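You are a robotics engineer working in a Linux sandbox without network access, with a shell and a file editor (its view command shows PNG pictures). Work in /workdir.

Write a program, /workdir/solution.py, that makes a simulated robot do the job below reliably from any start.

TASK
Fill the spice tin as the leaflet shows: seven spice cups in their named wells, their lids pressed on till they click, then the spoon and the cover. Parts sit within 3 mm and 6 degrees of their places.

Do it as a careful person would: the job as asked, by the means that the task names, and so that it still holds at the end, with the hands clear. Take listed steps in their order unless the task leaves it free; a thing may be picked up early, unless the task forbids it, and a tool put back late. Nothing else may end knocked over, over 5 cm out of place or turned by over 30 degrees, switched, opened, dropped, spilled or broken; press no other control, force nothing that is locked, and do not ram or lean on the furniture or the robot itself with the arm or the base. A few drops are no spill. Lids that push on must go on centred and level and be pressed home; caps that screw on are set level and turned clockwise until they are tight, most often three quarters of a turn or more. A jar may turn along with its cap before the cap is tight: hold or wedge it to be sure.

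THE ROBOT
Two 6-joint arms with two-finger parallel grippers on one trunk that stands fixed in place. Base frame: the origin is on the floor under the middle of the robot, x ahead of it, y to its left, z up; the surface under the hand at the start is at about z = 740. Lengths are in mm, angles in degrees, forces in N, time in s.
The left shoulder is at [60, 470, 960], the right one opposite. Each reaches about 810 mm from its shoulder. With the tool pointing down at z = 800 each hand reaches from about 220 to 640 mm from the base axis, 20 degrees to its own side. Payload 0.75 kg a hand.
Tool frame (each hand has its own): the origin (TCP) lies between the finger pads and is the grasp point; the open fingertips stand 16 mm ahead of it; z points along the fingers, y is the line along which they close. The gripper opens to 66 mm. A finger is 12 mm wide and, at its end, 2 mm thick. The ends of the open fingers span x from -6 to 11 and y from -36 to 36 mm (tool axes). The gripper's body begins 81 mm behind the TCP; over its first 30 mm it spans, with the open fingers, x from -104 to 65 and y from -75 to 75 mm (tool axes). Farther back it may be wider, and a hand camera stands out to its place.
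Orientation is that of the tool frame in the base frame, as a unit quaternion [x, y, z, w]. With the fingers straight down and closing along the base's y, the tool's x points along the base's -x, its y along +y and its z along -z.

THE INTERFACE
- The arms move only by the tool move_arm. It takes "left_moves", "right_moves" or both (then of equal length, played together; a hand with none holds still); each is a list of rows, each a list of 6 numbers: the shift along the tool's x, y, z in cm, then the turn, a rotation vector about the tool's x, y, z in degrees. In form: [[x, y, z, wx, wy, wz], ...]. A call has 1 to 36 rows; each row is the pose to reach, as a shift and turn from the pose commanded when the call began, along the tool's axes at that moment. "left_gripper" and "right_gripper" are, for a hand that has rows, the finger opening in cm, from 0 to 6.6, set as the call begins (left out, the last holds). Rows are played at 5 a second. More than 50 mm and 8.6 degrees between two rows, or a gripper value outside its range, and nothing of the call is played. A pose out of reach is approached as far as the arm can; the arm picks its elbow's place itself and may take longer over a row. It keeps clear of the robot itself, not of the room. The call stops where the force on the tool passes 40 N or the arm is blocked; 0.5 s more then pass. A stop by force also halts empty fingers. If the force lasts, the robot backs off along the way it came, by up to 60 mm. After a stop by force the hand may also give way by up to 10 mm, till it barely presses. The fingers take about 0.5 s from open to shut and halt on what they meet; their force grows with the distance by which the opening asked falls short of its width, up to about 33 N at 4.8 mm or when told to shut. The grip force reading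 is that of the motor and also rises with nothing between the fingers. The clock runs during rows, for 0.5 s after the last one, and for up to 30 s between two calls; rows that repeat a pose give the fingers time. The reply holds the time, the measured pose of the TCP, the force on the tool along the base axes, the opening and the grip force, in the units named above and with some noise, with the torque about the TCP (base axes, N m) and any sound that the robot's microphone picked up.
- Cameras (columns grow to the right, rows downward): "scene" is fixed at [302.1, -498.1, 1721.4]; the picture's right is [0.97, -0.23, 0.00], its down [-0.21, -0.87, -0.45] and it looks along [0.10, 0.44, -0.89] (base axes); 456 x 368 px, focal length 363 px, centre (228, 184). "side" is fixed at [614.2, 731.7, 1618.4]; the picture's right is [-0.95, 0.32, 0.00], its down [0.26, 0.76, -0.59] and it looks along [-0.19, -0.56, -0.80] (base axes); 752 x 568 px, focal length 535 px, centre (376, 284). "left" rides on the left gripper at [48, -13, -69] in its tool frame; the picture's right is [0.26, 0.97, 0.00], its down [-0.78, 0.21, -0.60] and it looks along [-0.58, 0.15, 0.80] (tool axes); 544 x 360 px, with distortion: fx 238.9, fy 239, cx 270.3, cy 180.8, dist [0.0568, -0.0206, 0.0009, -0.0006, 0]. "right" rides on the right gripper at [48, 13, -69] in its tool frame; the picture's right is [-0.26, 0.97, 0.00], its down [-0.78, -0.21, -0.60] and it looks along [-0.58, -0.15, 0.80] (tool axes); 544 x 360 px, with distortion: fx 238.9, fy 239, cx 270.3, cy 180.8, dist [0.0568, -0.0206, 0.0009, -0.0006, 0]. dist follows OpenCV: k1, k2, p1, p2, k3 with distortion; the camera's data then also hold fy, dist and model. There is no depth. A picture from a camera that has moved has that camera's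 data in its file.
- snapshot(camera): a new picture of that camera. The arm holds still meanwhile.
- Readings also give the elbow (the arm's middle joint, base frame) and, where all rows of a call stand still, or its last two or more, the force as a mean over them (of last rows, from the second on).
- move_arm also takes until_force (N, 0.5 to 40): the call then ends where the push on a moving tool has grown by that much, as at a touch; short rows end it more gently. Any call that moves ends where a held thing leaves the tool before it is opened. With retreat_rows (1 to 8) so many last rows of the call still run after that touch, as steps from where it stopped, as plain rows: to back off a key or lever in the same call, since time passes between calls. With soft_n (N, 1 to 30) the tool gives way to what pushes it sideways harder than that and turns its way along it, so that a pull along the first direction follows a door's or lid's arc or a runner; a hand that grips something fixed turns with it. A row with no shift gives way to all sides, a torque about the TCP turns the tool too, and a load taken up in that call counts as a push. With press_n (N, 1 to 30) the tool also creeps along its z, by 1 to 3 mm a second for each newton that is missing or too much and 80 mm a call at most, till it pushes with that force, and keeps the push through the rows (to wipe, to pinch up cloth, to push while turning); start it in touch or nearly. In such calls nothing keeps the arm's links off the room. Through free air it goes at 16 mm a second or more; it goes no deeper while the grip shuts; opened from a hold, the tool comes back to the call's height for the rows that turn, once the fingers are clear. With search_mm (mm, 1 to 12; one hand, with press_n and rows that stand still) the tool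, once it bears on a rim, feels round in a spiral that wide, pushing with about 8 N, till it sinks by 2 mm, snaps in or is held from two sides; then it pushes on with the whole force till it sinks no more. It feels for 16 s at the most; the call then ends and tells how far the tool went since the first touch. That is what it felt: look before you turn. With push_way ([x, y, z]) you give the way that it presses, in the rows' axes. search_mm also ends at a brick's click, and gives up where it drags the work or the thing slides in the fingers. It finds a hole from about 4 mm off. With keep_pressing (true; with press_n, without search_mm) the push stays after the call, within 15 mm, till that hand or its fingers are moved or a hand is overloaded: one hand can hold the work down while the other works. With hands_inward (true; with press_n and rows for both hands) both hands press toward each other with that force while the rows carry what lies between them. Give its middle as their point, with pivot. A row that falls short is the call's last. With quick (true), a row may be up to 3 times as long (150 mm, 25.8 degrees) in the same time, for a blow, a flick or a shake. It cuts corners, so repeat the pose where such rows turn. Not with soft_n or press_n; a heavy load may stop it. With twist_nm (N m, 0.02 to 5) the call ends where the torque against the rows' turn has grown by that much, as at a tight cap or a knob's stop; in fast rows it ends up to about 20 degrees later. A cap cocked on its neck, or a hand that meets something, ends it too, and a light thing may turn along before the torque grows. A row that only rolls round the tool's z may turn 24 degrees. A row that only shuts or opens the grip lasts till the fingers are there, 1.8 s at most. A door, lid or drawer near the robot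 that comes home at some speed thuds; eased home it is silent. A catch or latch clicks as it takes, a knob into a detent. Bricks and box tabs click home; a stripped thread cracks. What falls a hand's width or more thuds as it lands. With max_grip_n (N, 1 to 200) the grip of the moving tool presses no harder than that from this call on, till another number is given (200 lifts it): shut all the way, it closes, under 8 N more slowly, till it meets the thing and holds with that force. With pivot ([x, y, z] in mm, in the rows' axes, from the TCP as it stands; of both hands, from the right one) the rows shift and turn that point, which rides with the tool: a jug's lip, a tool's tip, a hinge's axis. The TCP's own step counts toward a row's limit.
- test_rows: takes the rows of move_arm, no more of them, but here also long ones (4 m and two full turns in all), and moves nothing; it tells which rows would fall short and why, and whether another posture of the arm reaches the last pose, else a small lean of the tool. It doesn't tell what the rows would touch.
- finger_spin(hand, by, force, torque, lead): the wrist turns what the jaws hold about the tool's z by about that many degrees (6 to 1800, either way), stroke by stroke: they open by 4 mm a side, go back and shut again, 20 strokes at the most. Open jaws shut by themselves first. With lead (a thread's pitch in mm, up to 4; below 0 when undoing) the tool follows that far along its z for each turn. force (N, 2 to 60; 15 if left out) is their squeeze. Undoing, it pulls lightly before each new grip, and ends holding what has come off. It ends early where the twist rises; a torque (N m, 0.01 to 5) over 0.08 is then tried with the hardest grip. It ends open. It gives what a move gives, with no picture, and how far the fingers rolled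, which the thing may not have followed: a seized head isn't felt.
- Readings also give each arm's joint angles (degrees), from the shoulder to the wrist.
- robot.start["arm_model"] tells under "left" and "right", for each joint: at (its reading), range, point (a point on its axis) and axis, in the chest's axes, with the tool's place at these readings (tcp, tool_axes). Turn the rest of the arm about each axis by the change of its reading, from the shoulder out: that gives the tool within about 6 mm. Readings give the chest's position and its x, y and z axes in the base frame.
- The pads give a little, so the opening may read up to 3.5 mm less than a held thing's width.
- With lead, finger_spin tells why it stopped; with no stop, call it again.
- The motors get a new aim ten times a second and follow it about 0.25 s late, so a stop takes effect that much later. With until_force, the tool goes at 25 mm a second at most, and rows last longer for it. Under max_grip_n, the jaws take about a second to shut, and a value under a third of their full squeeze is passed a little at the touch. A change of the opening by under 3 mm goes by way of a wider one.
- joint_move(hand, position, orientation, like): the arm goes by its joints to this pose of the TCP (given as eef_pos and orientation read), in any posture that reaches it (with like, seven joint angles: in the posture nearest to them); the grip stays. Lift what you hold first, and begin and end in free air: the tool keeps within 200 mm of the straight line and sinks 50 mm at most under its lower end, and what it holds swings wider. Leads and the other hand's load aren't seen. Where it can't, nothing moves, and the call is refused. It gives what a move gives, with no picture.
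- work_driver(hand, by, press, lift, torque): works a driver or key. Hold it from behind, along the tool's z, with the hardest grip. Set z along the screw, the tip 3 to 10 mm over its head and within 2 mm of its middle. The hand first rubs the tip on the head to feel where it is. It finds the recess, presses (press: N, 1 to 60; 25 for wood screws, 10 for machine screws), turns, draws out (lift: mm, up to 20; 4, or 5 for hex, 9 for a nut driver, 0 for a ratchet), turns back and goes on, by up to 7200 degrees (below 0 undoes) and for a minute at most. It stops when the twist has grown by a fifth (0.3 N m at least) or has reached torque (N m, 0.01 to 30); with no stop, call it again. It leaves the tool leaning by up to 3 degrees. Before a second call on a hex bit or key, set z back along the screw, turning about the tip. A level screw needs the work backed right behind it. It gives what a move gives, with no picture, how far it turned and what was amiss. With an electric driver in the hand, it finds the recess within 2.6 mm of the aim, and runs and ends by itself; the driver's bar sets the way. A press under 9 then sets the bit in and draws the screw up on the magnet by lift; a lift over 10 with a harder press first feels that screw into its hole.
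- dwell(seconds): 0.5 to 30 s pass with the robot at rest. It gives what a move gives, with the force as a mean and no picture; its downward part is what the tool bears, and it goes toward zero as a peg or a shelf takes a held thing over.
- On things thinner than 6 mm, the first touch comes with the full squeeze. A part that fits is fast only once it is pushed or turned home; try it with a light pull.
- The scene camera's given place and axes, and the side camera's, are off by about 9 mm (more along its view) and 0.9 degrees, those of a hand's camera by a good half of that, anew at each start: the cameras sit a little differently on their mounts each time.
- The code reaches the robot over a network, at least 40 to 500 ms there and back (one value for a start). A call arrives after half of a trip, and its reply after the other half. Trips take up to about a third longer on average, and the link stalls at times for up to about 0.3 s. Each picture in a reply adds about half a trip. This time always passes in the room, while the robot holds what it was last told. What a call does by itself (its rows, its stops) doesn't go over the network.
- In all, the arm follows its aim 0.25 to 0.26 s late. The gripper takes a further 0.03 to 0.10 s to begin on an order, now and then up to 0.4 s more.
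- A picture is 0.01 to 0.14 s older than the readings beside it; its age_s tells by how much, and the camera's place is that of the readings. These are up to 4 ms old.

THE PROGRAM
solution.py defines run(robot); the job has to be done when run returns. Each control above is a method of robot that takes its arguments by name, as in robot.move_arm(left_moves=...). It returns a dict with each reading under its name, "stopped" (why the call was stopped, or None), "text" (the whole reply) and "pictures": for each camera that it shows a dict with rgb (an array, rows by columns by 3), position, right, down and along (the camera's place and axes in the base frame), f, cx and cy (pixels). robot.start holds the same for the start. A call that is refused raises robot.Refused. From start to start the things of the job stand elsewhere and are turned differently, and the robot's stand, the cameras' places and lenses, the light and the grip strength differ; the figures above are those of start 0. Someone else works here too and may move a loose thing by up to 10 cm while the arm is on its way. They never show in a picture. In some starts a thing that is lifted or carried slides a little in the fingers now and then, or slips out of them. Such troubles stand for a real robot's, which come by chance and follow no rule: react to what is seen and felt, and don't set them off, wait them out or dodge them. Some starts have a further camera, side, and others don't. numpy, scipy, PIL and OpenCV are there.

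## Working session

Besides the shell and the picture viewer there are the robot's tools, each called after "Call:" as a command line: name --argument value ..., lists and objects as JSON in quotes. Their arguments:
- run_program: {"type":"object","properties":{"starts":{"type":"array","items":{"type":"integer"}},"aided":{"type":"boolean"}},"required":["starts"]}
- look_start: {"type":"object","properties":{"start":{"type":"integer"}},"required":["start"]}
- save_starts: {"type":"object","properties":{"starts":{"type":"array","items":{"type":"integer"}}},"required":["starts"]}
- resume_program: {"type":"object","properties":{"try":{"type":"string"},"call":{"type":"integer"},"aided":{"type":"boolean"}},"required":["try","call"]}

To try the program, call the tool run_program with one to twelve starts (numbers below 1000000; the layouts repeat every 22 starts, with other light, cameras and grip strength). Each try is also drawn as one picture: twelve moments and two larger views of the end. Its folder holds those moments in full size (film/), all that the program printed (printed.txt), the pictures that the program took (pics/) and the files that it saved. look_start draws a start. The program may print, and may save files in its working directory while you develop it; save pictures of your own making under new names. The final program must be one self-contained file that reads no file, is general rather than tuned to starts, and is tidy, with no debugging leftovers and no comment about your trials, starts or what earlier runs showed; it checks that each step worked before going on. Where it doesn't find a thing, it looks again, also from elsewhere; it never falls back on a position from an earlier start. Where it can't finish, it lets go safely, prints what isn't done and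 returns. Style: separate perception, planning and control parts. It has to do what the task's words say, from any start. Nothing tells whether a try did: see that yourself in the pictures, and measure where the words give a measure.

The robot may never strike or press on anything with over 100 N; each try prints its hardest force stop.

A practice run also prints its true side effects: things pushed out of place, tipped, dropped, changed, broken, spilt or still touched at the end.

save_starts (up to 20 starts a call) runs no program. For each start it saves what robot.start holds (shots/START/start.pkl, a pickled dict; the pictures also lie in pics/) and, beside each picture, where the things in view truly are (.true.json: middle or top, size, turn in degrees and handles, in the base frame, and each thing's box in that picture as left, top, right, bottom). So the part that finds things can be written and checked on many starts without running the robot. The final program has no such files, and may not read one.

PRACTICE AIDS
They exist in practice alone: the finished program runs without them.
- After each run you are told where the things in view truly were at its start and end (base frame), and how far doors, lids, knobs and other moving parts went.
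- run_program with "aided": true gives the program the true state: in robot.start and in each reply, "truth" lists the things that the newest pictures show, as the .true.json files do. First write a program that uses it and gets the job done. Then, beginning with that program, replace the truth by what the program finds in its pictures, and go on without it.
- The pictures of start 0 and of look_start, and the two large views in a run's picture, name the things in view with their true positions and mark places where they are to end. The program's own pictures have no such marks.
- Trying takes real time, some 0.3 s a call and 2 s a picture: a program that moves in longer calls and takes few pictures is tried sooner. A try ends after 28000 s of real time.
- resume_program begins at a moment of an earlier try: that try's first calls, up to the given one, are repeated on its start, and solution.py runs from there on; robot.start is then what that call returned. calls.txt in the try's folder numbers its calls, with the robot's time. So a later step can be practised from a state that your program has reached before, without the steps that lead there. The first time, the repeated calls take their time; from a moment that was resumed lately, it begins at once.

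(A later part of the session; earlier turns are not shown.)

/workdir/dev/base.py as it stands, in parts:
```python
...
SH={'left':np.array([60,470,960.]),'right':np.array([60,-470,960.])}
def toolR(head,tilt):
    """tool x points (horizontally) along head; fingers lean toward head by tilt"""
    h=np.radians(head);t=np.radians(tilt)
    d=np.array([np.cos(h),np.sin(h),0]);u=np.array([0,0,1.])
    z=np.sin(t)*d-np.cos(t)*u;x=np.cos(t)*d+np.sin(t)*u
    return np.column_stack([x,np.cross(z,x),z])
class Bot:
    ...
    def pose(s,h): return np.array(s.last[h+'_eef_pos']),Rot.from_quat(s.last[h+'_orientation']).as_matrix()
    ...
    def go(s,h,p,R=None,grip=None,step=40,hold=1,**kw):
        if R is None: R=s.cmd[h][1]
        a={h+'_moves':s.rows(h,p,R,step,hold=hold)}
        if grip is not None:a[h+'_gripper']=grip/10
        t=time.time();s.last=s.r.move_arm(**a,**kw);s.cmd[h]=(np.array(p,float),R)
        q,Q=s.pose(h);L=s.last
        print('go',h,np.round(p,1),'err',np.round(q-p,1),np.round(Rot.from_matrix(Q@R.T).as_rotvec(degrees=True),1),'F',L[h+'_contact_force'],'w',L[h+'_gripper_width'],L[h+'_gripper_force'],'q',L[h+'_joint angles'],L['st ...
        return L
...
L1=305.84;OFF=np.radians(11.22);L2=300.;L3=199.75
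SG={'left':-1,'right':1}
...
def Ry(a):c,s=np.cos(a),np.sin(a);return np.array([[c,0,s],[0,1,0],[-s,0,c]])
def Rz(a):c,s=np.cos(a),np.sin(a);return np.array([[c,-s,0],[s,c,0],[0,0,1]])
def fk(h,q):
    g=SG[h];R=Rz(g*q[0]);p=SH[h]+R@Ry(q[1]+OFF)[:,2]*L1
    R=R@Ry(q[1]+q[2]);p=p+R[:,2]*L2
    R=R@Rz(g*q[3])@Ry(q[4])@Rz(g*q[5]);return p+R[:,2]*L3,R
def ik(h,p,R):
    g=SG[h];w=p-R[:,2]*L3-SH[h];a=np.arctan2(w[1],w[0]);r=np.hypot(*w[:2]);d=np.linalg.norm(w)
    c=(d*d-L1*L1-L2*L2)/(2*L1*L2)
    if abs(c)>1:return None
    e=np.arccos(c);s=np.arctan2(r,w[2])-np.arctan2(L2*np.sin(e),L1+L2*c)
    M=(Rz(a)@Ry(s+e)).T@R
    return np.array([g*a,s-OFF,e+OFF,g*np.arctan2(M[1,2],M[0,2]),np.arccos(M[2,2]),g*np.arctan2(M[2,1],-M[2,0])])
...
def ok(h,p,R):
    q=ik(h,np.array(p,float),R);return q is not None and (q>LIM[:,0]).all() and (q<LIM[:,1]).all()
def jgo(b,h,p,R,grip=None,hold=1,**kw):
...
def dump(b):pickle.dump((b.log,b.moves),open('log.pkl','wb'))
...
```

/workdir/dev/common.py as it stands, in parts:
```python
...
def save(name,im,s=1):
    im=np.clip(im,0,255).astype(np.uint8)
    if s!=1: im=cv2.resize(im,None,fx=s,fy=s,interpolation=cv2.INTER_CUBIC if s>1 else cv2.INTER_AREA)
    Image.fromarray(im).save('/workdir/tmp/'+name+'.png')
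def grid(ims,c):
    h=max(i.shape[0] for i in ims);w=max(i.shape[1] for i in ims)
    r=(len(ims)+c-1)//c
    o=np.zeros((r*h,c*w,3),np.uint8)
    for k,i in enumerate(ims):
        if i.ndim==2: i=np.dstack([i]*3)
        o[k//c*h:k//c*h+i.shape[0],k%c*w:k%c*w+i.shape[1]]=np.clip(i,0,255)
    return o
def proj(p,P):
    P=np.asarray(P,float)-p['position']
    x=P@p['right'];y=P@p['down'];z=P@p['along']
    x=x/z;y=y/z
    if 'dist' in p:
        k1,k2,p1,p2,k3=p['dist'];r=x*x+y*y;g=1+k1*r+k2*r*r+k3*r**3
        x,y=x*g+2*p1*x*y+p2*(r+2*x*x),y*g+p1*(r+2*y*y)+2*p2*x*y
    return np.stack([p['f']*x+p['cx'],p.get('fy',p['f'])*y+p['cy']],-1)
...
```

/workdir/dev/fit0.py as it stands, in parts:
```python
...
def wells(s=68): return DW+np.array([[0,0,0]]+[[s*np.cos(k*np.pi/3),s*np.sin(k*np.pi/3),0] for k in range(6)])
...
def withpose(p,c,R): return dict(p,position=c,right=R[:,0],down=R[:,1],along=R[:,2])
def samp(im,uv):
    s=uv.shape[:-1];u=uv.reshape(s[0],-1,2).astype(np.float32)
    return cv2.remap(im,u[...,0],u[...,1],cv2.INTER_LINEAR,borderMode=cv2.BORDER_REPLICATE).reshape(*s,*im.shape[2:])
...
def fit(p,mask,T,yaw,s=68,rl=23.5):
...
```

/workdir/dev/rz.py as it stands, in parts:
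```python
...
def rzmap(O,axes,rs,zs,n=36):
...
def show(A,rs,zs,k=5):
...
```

View /workdir/tmp/a.png

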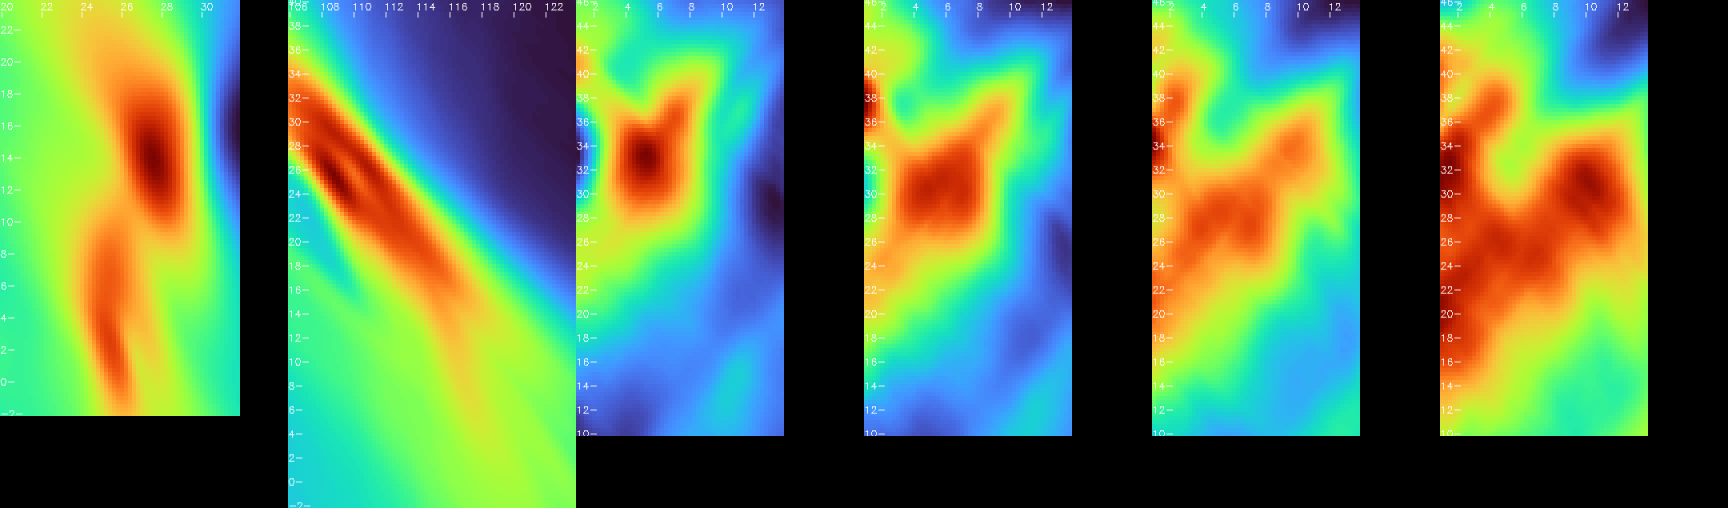

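```bash
cd /workdir/dev; cat > fit1.py <<'E'
from rz import *
def ring(n,ph=0.):
    th=(np.arange(n)+ph)*2*np.pi/n;return np.column_stack([np.cos(th),np.sin(th),0*th])
GEO=dict(lab=[25.5,2],flo=[27.5,2],w1=[27.5,14.],w2=[29.,15.5],ri=[109.,25.5],ro=[111.5,25.5],si=[5.,34],so=[8.,37],sy=[91.,0])
def model(G):
    P=[];U=[];K=[];A=[]
    for key,ax,n in [('lab',wells(),40),('flo',wells(),40),('w1',wells(),40),('w2',wells(),40),('ri',[[0,0,0]],150),('ro',[[0,0,0]],150),('si',[[0,-G['sy'][0],0]],16),('so',[[0,-G['sy'][0],0]],16)]:
        for a in ax:
            u=ring(n,.3);P.append(a+u*G[key][0]+[0,0,G[key][1]]);U.append(u);K+=[key]*n;A+=[a]*n
    return np.vstack(P),np.vstack(U),np.array(K),np.array(A)
def cands(pp,im,mask,P,U,w):
    uv=proj(pp,P);t=proj(pp,P+np.cross([0,0,.1],U))-uv;t/=np.linalg.norm(t,axis=-1,keepdims=True);n=np.stack([-t[...,1],t[...,0]],-1)
    o=np.arange(-w-1.5,w+1.51,.5);S=uv[:,None]+n[:,None]*o[:,None]
    C=sum(samp(im,S+t[:,None]*k) for k in (-1,0,1))/3;ok=samp(mask,S).max(-1)<.1
    G=np.linalg.norm(gaussian_filter1d(C,1.1,axis=1,order=1),axis=-1)*2
    a,b,c=G[:,:-2],G[:,1:-1],G[:,2:];pk=(b>a)&(b>=c)&(b>4)&ok[:,None]
    off=o[1:-1]+.25*(a-c)/np.minimum(a-2*b+c,-1e-6)
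    return uv,n,np.where(pk,off,99),b
def refine(p,mask,c,R,G,sched=(1.2,.8,.5,.4,.4)):
    im=p['rgb'].astype(np.float32);P,U,K,A=model(G)
    ray=c-P;top=P+ray*((G['w1'][1]-P[:,2:])/ray[:,2:]);vis=~np.isin(K,['lab','flo'])|(np.linalg.norm((top-A)[:,:2],axis=1)<G['w1'][0]-1.)
    P,U,K=P[vis],U[vis],K[vis]
    for s in sched:
        uv,n,off,st=cands(withpose(p,c,R),im,mask,P,U,3)
        j=(off**2/(2*(2*s)**2)-np.log(st+1e-3)).argmin(1);i=np.arange(len(j));d=off[i,j];w=np.minimum(st[i,j]/15,1)*(abs(d)<9);tg=uv+n*d[:,None]
        f=lambda x:((proj(withpose(p,c+x[:3],R@Rot.from_rotvec(x[3:]/200).as_matrix()),P)-tg)*n).sum(-1)
        r0=f(np.zeros(6));J=np.array([(f(e*.01)-r0)/.01 for e in np.eye(6)]).T;x=np.zeros(6)
        for _ in range(6):
            r=r0+J@x;W=w/(1+(r/s)**2)**2;x=-np.linalg.solve(J.T@(J*W[:,None]),J.T@(W*r0))
        c=c+x[:3];R=R@Rot.from_rotvec(x[3:]/200).as_matrix()
    return c,R,(np.nonzero(vis)[0],tg,n,w,r,K)
E
cat > t.py <<'E'
from fit1 import *
O=pickle.load(open('../tmp/fit0.pkl','rb'))
for o in O: o['c'],o['R'],o['k'],o['e'],b=fit(o['pic'],o['mask'],o['T'],o['yaw'],68,25.5)
G=GEO;keys=list(G)
for it in range(8):
    H=np.eye(18)*3;g=np.zeros(18);H[1,1]=1e9
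    x0=np.array([G[k] for k in keys]).ravel();P0=model(G)[0]
    dP=[model(dict(zip(keys,(x0+e*.01).reshape(-1,2))))[0] for e in np.eye(18)]
    for o in O:
        o['c'],o['R'],o['obs']=refine(o['pic'],o['mask'],o['c'],o['R'],G);i,tg,n,w,r,K=o['obs'];pp=withpose(o['pic'],o['c'],o['R'])
        r=((proj(pp,P0[i])-tg)*n).sum(-1)
        J=np.array([(((proj(pp,P[i])-tg)*n).sum(-1)-r)/.01 for P in dP]+[(((proj(withpose(pp,o['c']+e[:3],o['R']@Rot.from_rotvec(e[3:]/200).as_matrix()),P0[i])-tg)*n).sum(-1)-r)/.01 for e in np.eye(6)*.01]).T
        W=w/(1+(r/.8)**2)**2;A=J.T@(J*W[:,None]);b=J.T@(W*r);M=A[:18,18:]@np.linalg.inv(A[18:,18:]);H+=A[:18,:18]-M@A[18:,:18];g+=b[:18]-M@b[18:]
    x0=x0-1.8*np.linalg.solve(H,g);G=dict(zip(keys,x0.reshape(-1,2)));print(x0)
r=np.concatenate([o['obs'][4][o['obs'][3]>0] for o in O]);K=np.concatenate([o['obs'][5][o['obs'][3]>0] for o in O])
for k in keys[:-1]:print(k,G[k],(K==k).sum(),np.median(abs(r[K==k])).round(2),(abs(r[K==k])<.5).mean().round(2))
pickle.dump((O,G),open('../tmp/fit1.pkl','wb'))
ims=[]
for ax,rs,zs in [(wells(),np.arange(20,32,.2),np.arange(-2,24,.25)),([[0,0,0]],np.arange(106,124,.25),np.arange(-2,40,.33333))]+[([[0,-y,0]],np.arange(1,14,.25),np.arange(10,46,.3333)) for y in (G['sy'][0],)]:
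    ims.append(show(rzmap(O[52:],ax,rs,zs),rs,zs))
save('a',grid(ims,3),.8)
E
time python3 t.py
```

```text
[ 25.75   2.    27.66   2.04  27.47  14.15  28.66  16.19 108.72  25.73 110.89  26.37   4.98  35.44   8.08  38.37  90.04   0.  ]
[ 25.67   2.    27.61   2.05  27.48  14.06  28.56  16.39 108.75  25.69 110.9   26.29   5.    36.44   8.61  38.72  89.23   0.  ]
[ 25.69   2.    27.61   2.11  27.48  14.12  28.49  16.53 108.72  25.74 110.89  26.36   5.03  36.74   9.23  37.63  89.02   0.  ]
[ 25.68   2.    27.6    2.11  27.47  14.1   28.45  16.57 108.71  25.74 110.87  26.36   5.02  36.63   8.94  38.06  89.07   0.  ]
[ 25.69   2.    27.6    2.11  27.47  14.11  28.42  16.61 108.71  25.75 110.87  26.37   5.02  36.7    9.1   37.83  89.05   0.  ]
[ 25.68   2.    27.59   2.11  27.47  14.11  28.41  16.63 108.7   25.76 110.86  26.37   5.02  36.66   9.02  37.94  89.06   0.  ]
[ 25.68   2.    27.6    2.11  27.47  14.11  28.4   16.64 108.7   25.76 110.86  26.37   5.02  36.68   9.06  37.88  89.05   0.  ]
[ 25.68   2.    27.59   2.11  27.47  14.11  28.39  16.65 108.7   25.76 110.86  26.38   5.02  36.67   9.04  37.91  89.05   0.  ]
lab [25.68  2.  ] 17065 0.18 0.8
flo [27.59  2.11] 12469 0.26 0.69
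w1 [27.47 14.11] 25351 0.2 0.73
w2 [28.39 16.65] 25181 0.68 0.41
ri [108.7   25.76] 9390 0.13 0.95
ro [110.86  26.38] 9214 0.18 0.85
si [ 5.02 36.67] 1389 0.15 0.91
so [ 9.04 37.91] 1394 0.11 0.94
[(27.6, 14.0, 5.92), (25.4, 2.75, 5.14), (20.0, 1.75, 3.12)]
[(108.75, 25.67, 7.34), (110.75, 26.67, 6.47), (107.5, 30.0, 6.01), (113.75, 20.0, 5.88), (113.25, 10.33, 3.78), (106.75, 12.67, 3.25), (108.25, 10.67, 3.24)]
[(5.0, 36.66, 7.96), (9.0, 37.66, 5.45), (1.75, 28.0, 4.77), (1.0, 26.0, 4.69), (1.25, 44.33, 4.25), (9.0, 16.0, 3.72), (9.5, 17.33, 3.72)]
real	0m29.282s
user	0m29.362s
sys	0m0.965s
```

View /workdir/tmp/a.png

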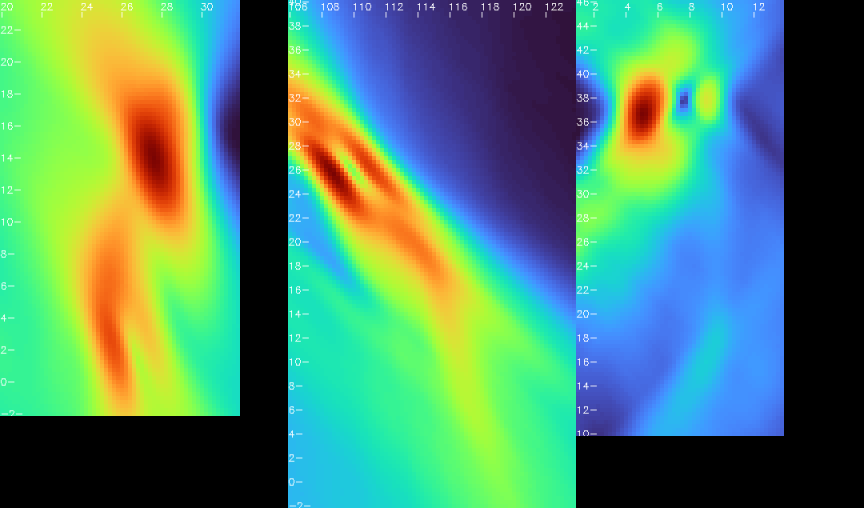

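```bash
cd /workdir/dev; cat > kin.py <<'E'
from fit1 import *
O,G=pickle.load(open('../tmp/fit1.pkl','rb'))
MOUNT={}
for h in SH:
    a=[];b=[]
    for o in O:
        if o['cam']==h:
            c,R=cam(o['pic']);Q=Rot.from_quat(o['read'][h+'_orientation']).as_matrix();a.append(Q.T@(c-o['read'][h+'_eef_pos']));b.append(Q.T@R)
    MOUNT[h]=np.median(a,0),Rot.from_matrix(b).mean().as_matrix()
    if __name__=='__main__':print(MOUNT[h][0],np.std(a,0),Rot.from_matrix(b).mean().as_rotvec(degrees=True).round(3).tolist(),Rot.from_matrix(b).as_rotvec(degrees=True).std(0))
for o in O:
    h=o['cam'];c,R=cam(o['pic']);Q=R@MOUNT[h][1].T;o['q']=ik(h,c-Q@MOUNT[h][0],Q)
def lever(h,q):
    p,R=fk(h,q);g=SG[h];e=SH[h]+Rz(g*q[0])@Ry(q[1]+OFF)[:,2]*L1;w=p-R[:,2]*L3;d=Rz(g*q[0])[:,0];m=w+R[:,2]*110
    Rf=Rz(g*q[0])@Ry(q[1]+q[2]);t=np.cross(R[:,2],[0,0,-1])
    return np.array([0,((e-SH[h])*.8+(w-SH[h])*.5+(m-SH[h])*.7)@d/1000,((w-e)*.5+(m-e)*.7)@d/400,t@Rf[:,2]*g,t@(Rf@Rz(g*q[3]))[:,1],0])
if __name__=='__main__':
 for mode in (0,1,2):
  for n in (3,7):
    for h in SH:
        S=[o for o in O if o['n']==n and o['cam']==h]
        def f(x):
            out=[]
            for o in S:
                p,Q=fk(h,o['q']+np.radians(x[:6]+x[12:18]*lever(h,o['q'])));c=p+Q@(MOUNT[h][0]+x[6:9]);R=Q@Rot.from_rotvec(x[9:12],degrees=True).as_matrix()@MOUNT[h][1]
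                Y=Rz(o['yaw']+np.radians(x[21]));cw=Y@o['c']*(1+x[22]/100)+o['T']+[0,0,2]+x[18:21];Rw=Y@o['R']
                out.append(np.r_[cw+Rw[:,2]*150-c-R[:,2]*150,3*Rot.from_matrix(Rw@R.T).as_rotvec(degrees=True)])
            return np.r_[np.ravel(out),x/np.r_[[3]*6,[8]*3,[1]*3,[2 if mode else 1e-3]*6,[.5 if mode<2 else 30]*3,.5,1]*.5]
        r=least_squares(f,np.zeros(23),loss='soft_l1');e=r.fun[:-23].reshape(-1,6);print(n,h,'rms',e.std(0),'dq',r.x[:6],'mount',r.x[6:12],'sag',r.x[13:17],'tin',r.x[18:])
        if mode==1 and n==7 and h=='left':
            for o,k in zip(S,e):print(k,o['read'][h+'_contact_force'],o['read'][h+'_wrist_torque'],np.degrees(o['q']).round())
E
python3 kin.py
```

```text
[ 47.9  -12.55 -69.57] [0.37 0.29 0.23] [-31.133, -23.982, 72.428] [0.08 0.1  0.06]
[ 47.63  12.25 -69.61] [0.41 0.49 0.34] [-25.67, -33.345, 100.792] [0.09 0.11 0.08]
3 left rms [0.33 0.47 0.42 1.15 0.38 0.15] dq [-0.11  0.2  -0.27 -1.05  1.98  0.85] mount [ 3.11  3.24 -3.13  0.46 -0.35 -0.15] sag [-0. -0.  0.  0.] tin [-2.15  2.82  0.38  0.4   0.1 ]
3 right rms [0.33 0.34 1.53 0.77 0.93 0.19] dq [-0.61 -0.12 -0.17  1.91  0.22 -1.6 ] mount [ 0.71 -4.63 -2.65 -0.18 -0.5  -0.11] sag [ 0.  0.  0. -0.] tin [ 0.23  0.37  0.18 -0.2  -0.12]
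7 left rms [0.2  0.22 0.27 0.29 0.37 0.1 ] dq [-1.44  0.17 -0.18  2.6   1.84  1.63] mount [ 0.1  -4.08  1.   -0.01 -0.01 -0.12] sag [-0. -0. -0.  0.] tin [-0.42  0.39  0.35  0.57  0.19]
7 right rms [0.28 0.35 0.24 0.28 0.28 0.14] dq [-0.73 -0.21  0.17  2.64 -0.61  2.19] mount [-0.39  0.59 -6.77 -0.41  0.07  0.22] sag [ 0.  0.  0. -0.] tin [ 0.93  2.61  0.14 -0.04 -0.16]
3 left rms [0.35 0.47 0.37 1.16 0.41 0.14] dq [-0.1   0.52 -0.71 -1.05  1.98  0.86] mount [ 3.01  3.29 -2.7   0.45 -0.33 -0.15] sag [-0.32  0.43  0.07  0.02] tin [-2.06  2.64  0.1   0.4  -0.11]
3 right rms [0.35 0.32 1.53 0.78 0.84 0.21] dq [-0.62 -0.31 -0.84  1.93  0.17 -1.63] mount [ 0.62 -4.63 -2.05 -0.17 -0.46 -0.11] sag [0.01 0.99 0.24 0.06] tin [ 0.01  0.03  0.15 -0.18 -0.19]
7 left rms [0.22 0.23 0.26 0.19 0.24 0.15] dq [-1.43  0.52  0.29  2.59  1.85  1.62] mount [ 0.21 -4.12  0.17 -0.01 -0.08 -0.12] sag [-0.18 -0.77 -0.39 -0.06] tin [-0.06 -0.02  0.54  0.55  0.2 ]
[ 0.1  -0.01 -0.07 -0.22 -0.02  0.2 ] [-5.6, 6.3, 1.0] [0.06, 0.08, 0.08] [  51.   27.   92.  -15.   33. -148.]
[-0.52 -0.01 -0.18  0.02 -0.3   0.04] [-8.6, 11.6, -1.7] [-0.08, -0.01, -0.11] [  56.   41.   53.  -19.   84. -119.]
[ 0.17 -0.09  0.09  0.17  0.42 -0.14] [-10.7, 12.4, -1.0] [-0.03, -0.11, -0.08] [  49.   52.   42.    4.   85. -118.]
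[ 0.27 -0.34  0.01 -0.16  0.2  -0.2 ] [-10.8, 12.1, -0.9] [-0.07, -0.03, -0.09] [  51.   60.   25.   -7.   96. -112.]
[-0.25  0.27 -0.33  0.06 -0.39  0.36] [5.6, -8.9, -2.7] [0.04, 0.07, 0.0] [ 62.  24.  93. -40.  53. -94.]
[-0.12  0.31 -0.35  0.02 -0.51  0.35] [-3.8, 7.9, 0.5] [0.07, 0.02, 0.08] [ 65.  29.  91. -48.  50. -93.]
[ 0.25  0.32 -0.13  0.1  -0.16  0.02] [-6.7, 9.1, -0.4] [-0.06, -0.06, -0.14] [ 54.  39.  67.  -9.  71. -84.]
[-0.06  0.18 -0.54  0.12 -0.26 -0.01] [-6.2, 14.7, -1.7] [-0.1, 0.05, -0.12] [ 67.  50.  44. -28.  97. -71.]
[-0.01  0.04 -0.34 -0.28 -0.21  0.03] [-7.1, 12.3, -0.3] [0.15, 0.0, -0.08] [ 59.  54.  40. -18.  91. -49.]
[-0.03 -0.18 -0.01  0.03 -0.24  0.02] [7.7, -9.8, -0.5] [0.09, -0.03, -0.11] [ 47.  35.  69.   6.  72. -43.]
[-0.05 -0.02 -0.16 -0.1  -0.23  0.03] [-7.7, 11.4, -0.5] [-0.09, -0.02, -0.07] [51. 46. 56. -4. 74.  5.]
[ 0.14 -0.1  -0.1   0.13 -0.27  0.01] [-4.8, 7.0, 1.0] [0.05, 0.07, -0.06] [53. 59. 31. -3. 93. 31.]
[-0.09  0.69 -0.27 -0.22 -0.01 -0.26] [-1.4, 0.7, -4.6] [-0.04, -0.18, -0.03] [ 33.  61.  21.  27. 103.  64.]
[ 0.21 -0.15  0.11 -0.18  0.12 -0.02] [14.4, -9.0, -1.7] [0.03, -0.07, -0.12] [31. 53. 46. 32. 83. 88.]
[-0.16  0.2   0.17 -0.06 -0.27  0.1 ] [-12.4, 12.4, -3.0] [-0.09, 0.0, 0.04] [45. 54. 32. 13. 94. 89.]
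[-0.23 -0.05  0.17 -0.17 -0.06 -0.09] [10.9, -7.5, -1.5] [0.11, 0.0, -0.12] [ 34.  40.  67.  29.  64. 100.]
[ 0.23  0.05  0.19 -0.09  0.01 -0.05] [-13.7, 9.3, -1.2] [-0.11, -0.02, 0.05] [ 34.  50.  47.  26.  80. 100.]
[ 0.11 -0.31  0.36  0.38 -0.36 -0.1 ] [-6.4, 6.6, -0.3] [-0.05, 0.0, -0.09] [ 45.  52.  44.   8.  83. 113.]
[ 0.18 -0.12  0.73 -0.    0.03 -0.16] [9.3, -6.2, -2.5] [0.07, 0.02, -0.1] [ 35.  31.  90.  40.  48. 113.]
[ 0.4  -0.19 -0.14  0.3   0.16 -0.02] [-13.2, 12.2, -1.7] [-0.11, -0.04, -0.04] [ 42.  53.  40.  10.  81. 115.]
[ 0.15 -0.09  0.28  0.45 -0.32 -0.09] [-12.4, 12.9, -1.0] [-0.09, -0.07, -0.08] [ 47.  57.  37.   7.  86. 123.]
[ 0.11  0.06 -0.06 -0.02  0.48 -0.05] [11.9, -9.1, -0.3] [0.11, 0.0, -0.13] [ 39.  37.  65.  15.  69. 126.]
[-0.31 -0.03  0.15 -0.02  0.05 -0.15] [9.6, -7.8, -1.6] [0.1, -0.01, -0.13] [ 39.  24.  87.  19.  50. 130.]
[-0.06 -0.4  -0.09  0.25 -0.23 -0.15] [-10.3, 12.5, -1.5] [-0.07, -0.02, -0.06] [ 53.  59.  25.  -6.  94. 151.]
[ 0.01  0.03  0.2  -0.15 -0.23  0.06] [6.0, -6.4, -2.3] [0.1, 0.0, -0.08] [ 49.  22. 103.   6.  29. 163.]
[-0.43  0.07 -0.13 -0.16 -0.18  0.13] [-6.0, 7.0, -0.3] [-0.08, -0.05, 0.0] [ 47.  22.  91.   6.  43. 165.]
7 right rms [0.27 0.35 0.25 0.29 0.27 0.15] dq [-0.75 -0.45  0.13  2.64 -0.63  2.18] mount [-0.39  0.63 -6.71 -0.41  0.08  0.22] sag [0.16 0.18 0.08 0.01] tin [ 0.9   2.28  0.25 -0.05 -0.11]
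3 left rms [0.3  0.51 0.35 1.1  0.35 0.14] dq [ 0.36 -0.19 -0.62 -1.04  2.04  0.89] mount [ 3.02  3.37 -3.22  0.47 -0.35 -0.15] sag [ 0.04  0.77  0.1  -0.2 ] tin [-6.39  0.78  2.74 -0.01 -0.18]
3 right rms [0.35 0.33 1.52 0.79 0.85 0.21] dq [-0.44 -0.42 -0.85  1.93  0.2  -1.62] mount [ 0.7  -4.63 -2.38 -0.18 -0.48 -0.11] sag [0.07 1.03 0.19 0.03] tin [-1.7   1.02  1.07 -0.01 -0.19]
7 left rms [0.18 0.2  0.27 0.15 0.18 0.14] dq [-0.83  0.1   0.37  2.59  2.02  1.68] mount [ 0.42 -4.05 -1.09  0.01 -0.14 -0.13] sag [ 0.04 -0.79 -0.56 -0.26] tin [-4.93 -3.53  3.84 -0.01  0.17]
7 right rms [0.27 0.34 0.24 0.27 0.28 0.15] dq [-0.67 -0.27  0.15  2.64 -0.61  2.19] mount [-0.31  0.57 -6.87 -0.42  0.06  0.22] sag [ 0.1  -0.03  0.01  0.  ] tin [ 0.5   3.29  0.08  0.02 -0.05]
```

```bash
cd /workdir; cat dev/base.py > solution.py; cat >> solution.py <<'E'
def run(robot):
    b=Bot(robot);h='left'
    jgo(b,'right',[300,-400,1050],toolR(195,0))
    for p,R in [(np.array([560,100,860.]),toolR(-15,25)),(np.array([400,350,860.]),toolR(10,15))]:
        jgo(b,h,p+[0,0,50],R);jgo(b,h,p,R)
        for i in range(3):jgo(b,h,p,R,hold=4)
        for ax in (2,0,1):
          print('axis',ax)
          for d in (1,2,3,4,6,8,7,6,5,4,2,0):
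            jgo(b,h,p+np.eye(3)[ax]*d*(2 if ax==2 else 1),R,hold=0)
    p=np.array([500,300,770.]);jgo(b,h,p+[0,0,100],R,grip=0);jgo(b,h,p,R)
    print(b.go(h,p-[0,0,40],R,step=4,until_force=6)['text'])
    for i in range(2):b.go(h,p-[0,0,40],R)
    for i in range(6):b.go(h,p-[0,0,40-5*i],R)
    print(robot.test_rows(left_moves=[[0,0,0,0,0,0],[100,0,0,0,0,0]])['text'])
    dump(b)
E
```

```text
(no output)
```

Call:
run_program --starts '[7]' --aided true

```text
start 7: the program ran to its end; ended at 95 s after 96 calls; force stops 0; side effects: none; picture: runs/005_start7/film.png
truly, at the start (base frame, mm): spice tin middle [438.0, 40.0, 760.0], turned -90.0 degrees; garam masala cup middle [271.0, 349.0, 761.0], turned 134.0 degrees; turmeric cup middle [608.0, 425.0, 761.0], turned 95.0 degrees; chilli cup middle [234.0, 200.0, 761.0], turned -130.0 degrees; cardamom cup middle [418.0, 367.0, 761.0], turned -107.0 degrees; mustard cup middle [679.0, 322.0, 761.0], turned 26.0 degrees; coriander cup middle [546.0, 222.0, 761.0], turned -130.0 degrees; mace cup middle [471.0, 475.0, 761.0], turned -128.0 degrees; spice spoon middle [360.0, -118.0, 774.0], turned -85.0 degrees; tin cover middle [450.0, -260.0, 787.0], turned -90.0 degrees; cup lid middle [324.0, 226.0, 751.0], turned 170.0 degrees; cup lid middle [241.0, 61.0, 751.0], turned -77.0 degrees; cup lid middle [242.0, -58.0, 751.0], turned 41.0 degrees; cup lid middle [260.0, -140.0, 751.0], turned -90.0 degrees; cup lid middle [276.0, -276.0, 751.0], turned -92.0 degrees; cup lid middle [476.0, -460.0, 751.0], turned -119.0 degrees
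truly, at the end (base frame, mm): spice tin middle [438.0, 40.0, 760.0], turned -90.0 degrees; garam masala cup middle [271.0, 349.0, 761.0], turned 134.0 degrees; turmeric cup middle [608.0, 425.0, 761.0], turned 95.0 degrees; chilli cup middle [234.0, 200.0, 761.0], turned -130.0 degrees; cardamom cup middle [418.0, 367.0, 761.0], turned -107.0 degrees; mustard cup middle [679.0, 322.0, 761.0], turned 26.0 degrees; coriander cup middle [546.0, 222.0, 761.0], turned -130.0 degrees; mace cup middle [471.0, 475.0, 761.0], turned -128.0 degrees; spice spoon middle [360.0, -118.0, 774.0], turned -85.0 degrees; tin cover middle [450.0, -260.0, 787.0], turned -90.0 degrees; cup lid middle [324.0, 226.0, 751.0], turned 170.0 degrees; cup lid middle [241.0, 61.0, 751.0], turned -77.0 degrees; cup lid middle [242.0, -58.0, 751.0], turned 41.0 degrees; cup lid middle [260.0, -140.0, 751.0], turned -90.0 degrees; cup lid middle [276.0, -276.0, 751.0], turned -92.0 degrees; cup lid middle [476.0, -460.0, 751.0], turned -119.0 degrees
now lies on the row's line, as far along as the tool got [] t 86.9 0.9
time: 86.9
left_eef_pos: [506.4, 289.3, 779.8]
left_orientation: [0.986, 0.083, 0.143, 0.002]
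left_contact_force: [1.3, -1.1, 1.1]
left_wrist_torque: [0.02, -0.05, 0.06]
left_gripper_width: 0.0
left_gripper_force: 25.2
left_joint angles: [25.3, 33.2, 0.0, 100.4, -14.9, 32.8, -133.4]
left_elbow: [252.8, 378.2, 1177.8]
right_eef_pos: [298.2, -400.7, 1048.5]
right_orientation: [-0.128, 0.992, 0.005, 0.0]
right_contact_force: [1.1, -0.5, 0.6]
right_wrist_torque: [0.01, 0.01, -0.06]
right_gripper_width: 65.9
right_gripper_force: 0.2
right_joint angles: [15.8, -21.0, 0.0, 113.6, 0.6, 87.4, 1.0]
right_elbow: [9.9, -484.0, 1260.9]
left joints allow a turn about the tool's z of: [40.0, -310.0]
chest position: [-0.0, 0.2, 960.1]
chest axes: [[1.0, 0.0, 0.0001], [0.0, 1.0, 0.0], [-0.0001, 0.0, 1.0]]
stopped in row 3 (left hand): the force on the tool changed by as much as was asked; the commanded pose now lies on the row's line, as far along as the tool got
go left [500. 300. 730.] err [  6.4 -10.7  49.9] [-1.3 -1.6 -0.6] F [1.7, -0.4, -0.1] w 0.0 26.1 q [25.3, 33.2, 0.0, 100.4, -14.9, 32.8, -133.4] None [] t 87.9 0.8
go left [500. 300. 730.] err [  6.4 -10.7  49.9] [-1.3 -1.6 -0.6] F [1.4, -0.5, 1.2] w 0.0 25.4 q [25.3, 33.2, 0.0, 100.4, -14.9, 32.8, -133.4] None [] t 88.9 1.2
go left [500. 300. 730.] err [  6.3 -10.7  49.9] [-1.3 -1.6 -0.6] F [1.6, -1.2, 0.1] w 0.0 25.7 q [25.3, 33.2, 0.0, 100.4, -14.9, 32.8, -133.4] None [] t 89.9 0.8
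go left [500. 300. 735.] err [  5.  -10.1  45.1] [-1.3 -1.3 -0.5] F [4.2, -2.6, -3.4] w 0.0 25.5 q [25.3, 33.1, 0.0, 100.4, -14.8, 33.3, -133.5] None [] t 91.0 1.1
go left [500. 300. 740.] err [ 4.1 -9.4 42.6] [-1.1 -1.  -0.3] F [6.2, -3.1, -4.3] w 0.0 25.9 q [25.3, 32.8, 0.0, 100.5, -14.5, 33.9, -133.8] None [] t 92.0 1.0
go left [500. 300. 745.] err [ 4.  -9.5 43.7] [-1.2 -1.1 -0.3] F [6.7, -3.8, -4.5] w 0.0 25.6 q [25.3, 32.0, 0.0, 100.5, -14.3, 34.5, -134.0] None [] t 93.0 1.0
go left [500. 300. 750.] err [ 3.3 -9.1 43. ] [-1.1 -1.  -0.3] F [6.0, -3.0, -4.7] w 0.0 25.8 q [25.3, 31.4, 0.0, 100.5, -14.0, 35.2, -134.3] None [] t 94.1 1.2
go left [500. 300. 755.] err [ 2.4 -8.3 41.8] [-1.  -0.8 -0.4] F [2.8, -1.6, -4.9] w 0.0 26.2 q [25.3, 30.8, 0.0, 100.5, -13.8, 36.0, -134.7] None [] t 95.1 0.9
left hand would fall short: row 2 (row 2: joint 2 at its end (1 is at the shoulder); short by 798.0 mm and 0.0 degrees; no clear posture reaches the last pose from here)
```

```bash
cd /workdir; sed 's/jgo left//; s/w 6.*//' $(ls -d runs/*/ | tail -1)printed.txt | head -93 | tr -s ' '
```

```text
jgo right [ 300. -400. 1050.] err [-0.5 1.1 -1.5] dq [-0.2 -0. 0.3 0.5 -0.3 0. ] F [4.9, 3.4, 3.3] 
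 [560. 100. 910.] err [-2. -1.9 0.7] dq [ 0.1 0.2 -0.7 0.7 0.9 0.2] F [-11.9, 8.4, -1.1] 
 [560. 100. 860.] err [ 0.1 -3.8 5.2] dq [ 0.1 -0.1 -1. 0.7 0.6 -0.2] F [1.9, -0.1, 2.3] 
 [560. 100. 860.] err [-0.3 -3.5 4.7] dq [ 0.1 0. -1. 0.7 0.6 -0.2] F [1.4, -0.8, 3.5] 
 [560. 100. 860.] err [-0.4 -3.3 4.2] dq [ 0.1 0. -0.9 0.7 0.6 -0.2] F [1.6, -0.3, 1.9] 
 [560. 100. 860.] err [-0.3 -3.2 3.8] dq [ 0.1 0. -0.9 0.7 0.6 -0.2] F [1.0, -0.9, 2.3] 
axis 2
 [560. 100. 862.] err [ 0. -2.8 1.7] dq [ 0.1 0.2 -0.7 0.5 0.3 -0.1] F [2.9, -2.2, 2.3] 
 [560. 100. 864.] err [ 0. -2.3 -0.9] dq [ 0.1 0.3 -0.5 0.3 -0. -0. ] F [2.3, -1.9, 1.0] 
 [560. 100. 866.] err [-0.3 -2. -3.1] dq [ 0.1 0.5 -0.3 0.3 -0.1 0.1] F [5.2, -3.9, 0.0] 
 [560. 100. 868.] err [-1.5 -1.1 -5.7] dq [ 0.1 0.6 -0.1 0.2 0. 0.1] F [2.3, -2.2, -2.0] 
 [560. 100. 872.] err [ -2.7 0.2 -10.2] dq [ 0.1 0.9 0.2 0.1 -0. 0.3] F [-0.4, -1.1, -2.7] 
 [560. 100. 876.] err [ -3.7 1.3 -14.6] dq [ 0.1 1.1 0.4 0.1 -0.1 0.4] F [-2.1, 1.2, -3.5] 
 [560. 100. 874.] err [ -3.5 1.1 -12.2] dq [0.1 1. 0.3 0.2 0.2 0.2] F [0.1, -0.6, -2.5] 
 [560. 100. 872.] err [-2.8 0. -9.6] dq [0.1 0.9 0.1 0.2 0.2 0.2] F [5.5, -4.2, -1.3] 
 [560. 100. 870.] err [-2.6 -0.2 -7.3] dq [ 0.1 0.6 -0. 0.3 0.4 0.1] F [-1.3, 0.5, -1.1] 
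 [560. 100. 868.] err [-1.7 -0.8 -4.9] dq [ 0.1 0.5 -0.2 0.3 0.2 0. ] F [2.9, -2.5, 0.4] 
 [560. 100. 864.] err [-0.3 -2.1 -0.1] dq [ 0.1 0.2 -0.5 0.3 0.3 -0.1] F [4.0, -4.4, 1.7] 
 [560. 100. 860.] err [ 0. -2.4 2.5] dq [ 0.1 -0.1 -0.5 0.3 0.2 -0.3] F [2.7, -2.3, 3.3] 
axis 0
 [561. 100. 860.] err [-1. -2.4 2.3] dq [ 0.2 -0.1 -0.1 0.3 0.1 -0.1] F [1.4, -1.1, 1.1] 
 [562. 100. 860.] err [-2.3 -2.2 1.4] dq [ 0.3 -0.3 0.2 0.2 -0.1 -0. ] F [-7.3, 5.9, 1.1] 
 [563. 100. 860.] err [-3.7 -1.9 0.8] dq [ 0.2 -0.4 0.6 0.1 -0.1 0.1] F [-9.4, 7.1, 1.6] 
 [564. 100. 860.] err [-4.2 -2. -0.6] dq [ 0.3 -0.3 0.6 0.2 -0.1 0.2] F [-10.5, 7.6, 0.0] 
 [566. 100. 860.] err [-3.6 -1.8 0.1] dq [ 0.2 -0.4 0.6 0.1 0. 0.3] F [-11.1, 7.3, 0.5] 
 [568. 100. 860.] err [-3.8 -2.6 0.6] dq [ 0.4 -0.2 0.3 0.1 0.2 0.3] F [-11.6, 8.0, 0.7] 
 [567. 100. 860.] err [-2.5 -2.8 0.7] dq [ 0.3 0. -0.2 0.2 0.3 0.2] F [-3.4, 2.1, 1.2] 
 [566. 100. 860.] err [-1.1 -3.6 0.3] dq [ 0.2 0.2 -0.5 0.2 0.2 0.1] F [4.8, -3.7, 1.6] 
 [565. 100. 860.] err [-1. -2.8 -1.9] dq [ 0.2 0.4 -0.5 0.3 0.2 -0. ] F [6.0, -6.0, 1.4] 
 [564. 100. 860.] err [-0.9 -1.8 -4. ] dq [ 0.1 0.6 -0.5 0.3 0.1 -0.2] F [7.4, -6.3, 0.0] 
 [562. 100. 860.] err [ 0.1 -0.8 -6.4] dq [-0. 1. -0.8 0.4 0.3 -0.2] F [8.6, -7.0, -1.2] 
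 [560. 100. 860.] err [ -0.2 1.3 -11.8] dq [-0.2 1.3 -0.5 0.3 0.2 -0.3] F [11.1, -9.4, -1.3] 
axis 1
 [560. 101. 860.] err [ -0.5 0.5 -12.3] dq [-0.1 1.5 -0.6 0.3 0.3 -0.2] F [12.1, -9.5, -2.2] 
 [560. 102. 860.] err [ -1.6 0.2 -11.8] dq [ 0. 1.3 -0.4 0.3 0.2 -0.2] F [12.0, -10.3, -2.8] 
 [560. 103. 860.] err [ -2.2 -0.7 -12.4] dq [ 0.1 1.4 -0.4 0.3 0.2 -0.1] F [12.0, -9.1, -2.6] 
 [560. 104. 860.] err [ -2.2 -1.7 -12. ] dq [ 0.2 1.4 -0.7 0.3 0.3 -0. ] F [12.0, -10.2, -2.8] 
 [560. 106. 860.] err [ -3.3 -2.9 -11.8] dq [ 0.3 1.3 -0.5 0.2 0.3 0.1] F [11.2, -9.7, -3.4] 
 [560. 108. 860.] err [ -3.5 -2.5 -11.3] dq [ 0.4 1.2 -0.4 0.2 0.3 0.2] F [11.4, -10.8, -2.1] 
 [560. 107. 860.] err [ -3.5 -1.4 -11.3] dq [ 0.2 1.1 -0.1 0.2 0. 0.1] F [6.2, -5.0, -2.7] 
 [560. 106. 860.] err [ -3.5 -0.3 -11.1] dq [ 0.1 0.9 0.2 0.2 -0.1 0.1] F [1.9, -1.5, -3.1] 
 [560. 105. 860.] err [ -3.6 0.8 -11. ] dq [ 0. 0.8 0.4 0.2 -0.2 0. ] F [0.2, 1.3, -2.5] 
 [560. 104. 860.] err [ -3.7 1.8 -11. ] dq [-0. 0.6 0.7 0.3 -0.1 -0. ] F [-4.5, 3.7, -2.5] 
 [560. 102. 860.] err [-2.7 3.4 -9.2] dq [-0.2 0.2 0.9 0.3 -0.2 -0.2] F [-4.6, 5.4, -2.4] 
 [560. 100. 860.] err [-2.6 2.6 -5.3] dq [-0.1 -0.1 0.8 0.2 -0.2 -0.1] F [-7.6, 6.3, -1.1] 
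 [400. 350. 910.] err [-1. -4.5 -2. ] dq [ 0.5 0.5 -0.2 0.6 -0.1 -0.2] F [5.1, -4.2, -1.0] 
 [400. 350. 860.] err [ 0.1 -5.1 4.2] dq [ 0.5 -0.6 -0.1 0.9 -0. -0.3] F [1.5, -1.3, 2.6] 
 [400. 350. 860.] err [-0.2 -5. 3.9] dq [ 0.5 -0.6 -0.1 0.9 -0. -0.3] F [2.0, -0.8, 3.8] 
 [400. 350. 860.] err [-0.6 -4.8 3.7] dq [ 0.5 -0.6 -0. 0.9 -0. -0.3] F [-0.1, -0.6, 2.8] 
 [400. 350. 860.] err [-0.8 -4.7 3.5] dq [ 0.5 -0.6 -0. 0.9 -0. -0.3] F [0.9, -0.6, 3.1] 
axis 2
 [400. 350. 862.] err [-1.5 -4.1 1. ] dq [ 0.5 -0.3 0.1 0.8 -0.1 -0.2] F [-1.9, -0.9, 0.2] 
 [400. 350. 864.] err [-2.4 -3.3 -1. ] dq [ 0.4 -0. 0.2 0.7 -0.3 -0.2] F [-0.1, -0.9, -1.9] 
 [400. 350. 866.] err [-3.5 -2.7 -3. ] dq [ 0.4 0.2 0.4 0.7 -0.3 -0. ] F [-0.2, 0.9, -2.4] 
 [400. 350. 868.] err [-4.6 -2.2 -5.1] dq [ 0.4 0.4 0.5 0.8 -0.2 0. ] F [0.7, -1.7, -3.8] 
 [400. 350. 872.] err [-5.8 -1.6 -6.5] dq [ 0.4 0.5 0.7 0.8 -0.2 0. ] F [-0.6, 0.4, -4.5] 
 [400. 350. 876.] err [-5.5 -1.7 -7. ] dq [ 0.4 0.5 0.7 0.8 -0.3 -0. ] F [-1.2, -0.9, -5.5] 
 [400. 350. 874.] err [-5. -2. -4.7] dq [ 0.4 0.3 0.5 0.9 -0. -0.2] F [-2.1, -0.5, -2.9] 
 [400. 350. 872.] err [-3.6 -2.9 -2.3] dq [ 0.4 0. 0.4 0.9 -0.1 -0.3] F [-2.3, 0.3, -1.9] 
 [400. 350. 870.] err [-2.4 -3.4 0.2] dq [ 0.4 -0.2 0.2 1. -0. -0.4] F [-1.3, 0.0, 0.6] 
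 [400. 350. 868.] err [-1.4 -3.7 2.2] dq [ 0.3 -0.5 0.1 0.9 0. -0.5] F [-1.1, 1.1, 2.6] 
 [400. 350. 864.] err [ 0.3 -4.5 3.1] dq [ 0.3 -0.4 -0.2 1. 0. -0.7] F [-1.6, -0.3, 2.5] 
 [400. 350. 860.] err [ 1.1 -4.8 4.2] dq [ 0.3 -0.5 -0.3 1.1 -0. -0.8] F [1.2, -1.3, 2.7] 
axis 0
 [401. 350. 860.] err [ 0.1 -4.7 3.9] dq [ 0.3 -0.6 -0.1 1. -0.1 -0.6] F [1.0, 0.1, 2.9] 
 [402. 350. 860.] err [-1.3 -4.4 2.2] dq [ 0.4 -0.4 0.1 0.9 -0.1 -0.5] F [-1.3, 0.2, 2.8] 
 [403. 350. 860.] err [-2.6 -4.1 1. ] dq [ 0.5 -0.4 0.3 0.9 -0.1 -0.4] F [-4.3, 1.8, 0.6] 
 [404. 350. 860.] err [-3.2 -3.2 0.3] dq [ 0.3 -0.4 0.5 0.8 -0.2 -0.3] F [-4.3, 1.1, 1.1] 
 [406. 350. 860.] err [-4.7 -2.4 -1. ] dq [ 0.4 -0.4 0.8 0.7 -0.3 -0.1] F [-6.0, 1.3, 1.1] 
 [408. 350. 860.] err [-4.8 -2.8 -0.8] dq [ 0.3 -0.4 0.8 0.8 -0.4 -0.1] F [-5.6, 1.5, -0.1] 
 [407. 350. 860.] err [-3.6 -2.7 -0.7] dq [ 0.3 -0.2 0.5 0.8 -0.3 -0.3] F [-6.0, 1.2, -0.3] 
 [406. 350. 860.] err [-2.5 -2.8 -0.6] dq [ 0.2 -0.1 0.3 0.9 -0.3 -0.4] F [-0.7, 0.0, -0.2] 
 [405. 350. 860.] err [-1.4 -2.8 -0.6] dq [ 0.1 0. 0.1 1. -0.2 -0.6] F [1.1, -0.4, 0.3] 
 [404. 350. 860.] err [-0.5 -2.8 -0.6] dq [ 0. 0.2 -0.1 0.9 -0.2 -0.7] F [4.5, -2.2, -1.9] 
 [402. 350. 860.] err [ 1. -2.5 -1. ] dq [-0.1 0.5 -0.4 1. -0.1 -0.8] F [5.7, -2.7, -1.7] 
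 [400. 350. 860.] err [ 0.5 -1.2 -2.6] dq [-0.2 0.6 -0.3 1. -0.1 -0.7] F [6.4, -2.3, -1.9] 
axis 1
 [400. 351. 860.] err [-0.4 -1.7 -3.2] dq [-0.1 0.6 -0.2 1. -0.2 -0.5] F [6.2, -2.1, -1.8] 
 [400. 352. 860.] err [-0.7 -2.7 -3.6] dq [ 0.1 0.7 -0.1 0.9 -0.3 -0.3] F [6.0, -3.0, -1.9] 
 [400. 353. 860.] err [-0.6 -3.7 -2.8] dq [ 0.3 0.5 -0.2 0.8 -0.2 -0.2] F [5.1, -2.7, -2.7] 
 [400. 354. 860.] err [-0.7 -4.6 -2.9] dq [ 0.4 0.6 -0.3 0.7 -0.2 -0. ] F [5.5, -3.5, -2.0] 
 [400. 356. 860.] err [-0.4 -4.7 -2.8] dq [ 0.5 0.7 -0.4 0.8 -0.2 -0.1] F [6.8, -3.8, -2.1] 
 [400. 358. 860.] err [-1. -5.3 -2.9] dq [ 0.6 0.6 -0.2 0.7 -0.2 0.1] F [6.2, -4.4, -1.9] 
 [400. 357. 860.] err [-1.2 -4.3 -2.3] dq [ 0.4 0.4 -0.1 0.8 -0.2 -0.1] F [5.3, -3.1, -3.6] 
 [400. 356. 860.] err [-1.2 -3.3 -2.3] dq [ 0.3 0.3 0. 0.9 -0.3 -0.3] F [3.6, -1.8, -2.1] 
 [400. 355. 860.] err [-1.3 -2.2 -2.3] dq [ 0.1 0.2 0.1 1. -0.3 -0.5] F [4.7, -1.5, -2.4] 
 [400. 354. 860.] err [-1.5 -1.1 -2.3] dq [-0.1 0.2 0.2 1. -0.3 -0.5] F [2.9, -0.2, -2.3] 
 [400. 352. 860.] err [-2.4 -0.3 -2.1] dq [-0.1 0.1 0.4 1. -0.3 -0.6] F [0.3, 0.9, -1.6] 
 [400. 350. 860.] err [-2.7 0.4 -2.4] dq [-0.3 -0.1 0.5 1. -0.3 -0.8] F [-0.8, 1.3, -0.6] 
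 [500. 300. 870.] err [-1.2 3.2 -0.2] dq [-0.5 -0.3 0.4 0.8 -0.1 -0.1] F [-7.5, 3.8, 0.2] w 0.0 
 [500. 300. 770.] err [ 4.1 -9.9 10. ] dq [ 0.6 -0.8 -0.9 1. 0.1 -0.8] F [1.6, -1.8, 6.8] w 0.0 
go left [500. 300. 730.] err [ 6.4 -10.7 49.8] [-1.3 -1.6 -0.6] F [1.3, -1.1, 1.1] w 0.0 25.2 q [25.3, 33.2, 0.0, 100.4, -14.9, 32.8, -133.4] stopped in row 3 (left hand): the force on the tool changed by as much as was asked; the commanded pose now lies on the row's line, as far along as the tool got [] t 86.9 0.9
time: 86.9
```

```bash
cd /workdir; cat dev/base.py > solution.py; cat >> solution.py <<'E'
def run(robot):
    import io,contextlib
    b=Bot(robot);rng=np.random.default_rng(0)
    for h in SH:
        p=SH[h]+[300,0,80];R=toolR(180-SG[h]*100,0)
        b.last=robot.joint_move(hand=h,position=p.tolist(),orientation=Rot.from_matrix(R).as_quat().tolist(),like=np.insert(np.degrees(ik(h,p,R)),2,0).tolist());b.cmd[h]=(p,R)
        print(b.pose(h)[0]-p,b.last['time'],b.last['stopped'])
    with contextlib.redirect_stdout(io.StringIO()):
      for h in SH:
        for r,t,hd in [(250,0,-60),(380,15,-30),(500,20,-10),(600,25,-35),(660,28,-15),(715,38,-12)]:
            q0=ik(h,SH[h]+[r,0,-50],toolR(-hd*SG[h],t));q=q0
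            jgo(b,h,*fk(h,q0))
            for k in range(8):
                q=q+np.radians(rng.uniform(1.2,2.5,6))*np.where(rng.uniform(-1,1,6)*.02>q-q0,1,-1)
                jgo(b,h,*fk(h,q),hold=k%2)
    dump(b)
E
```

```text
(no output)
```

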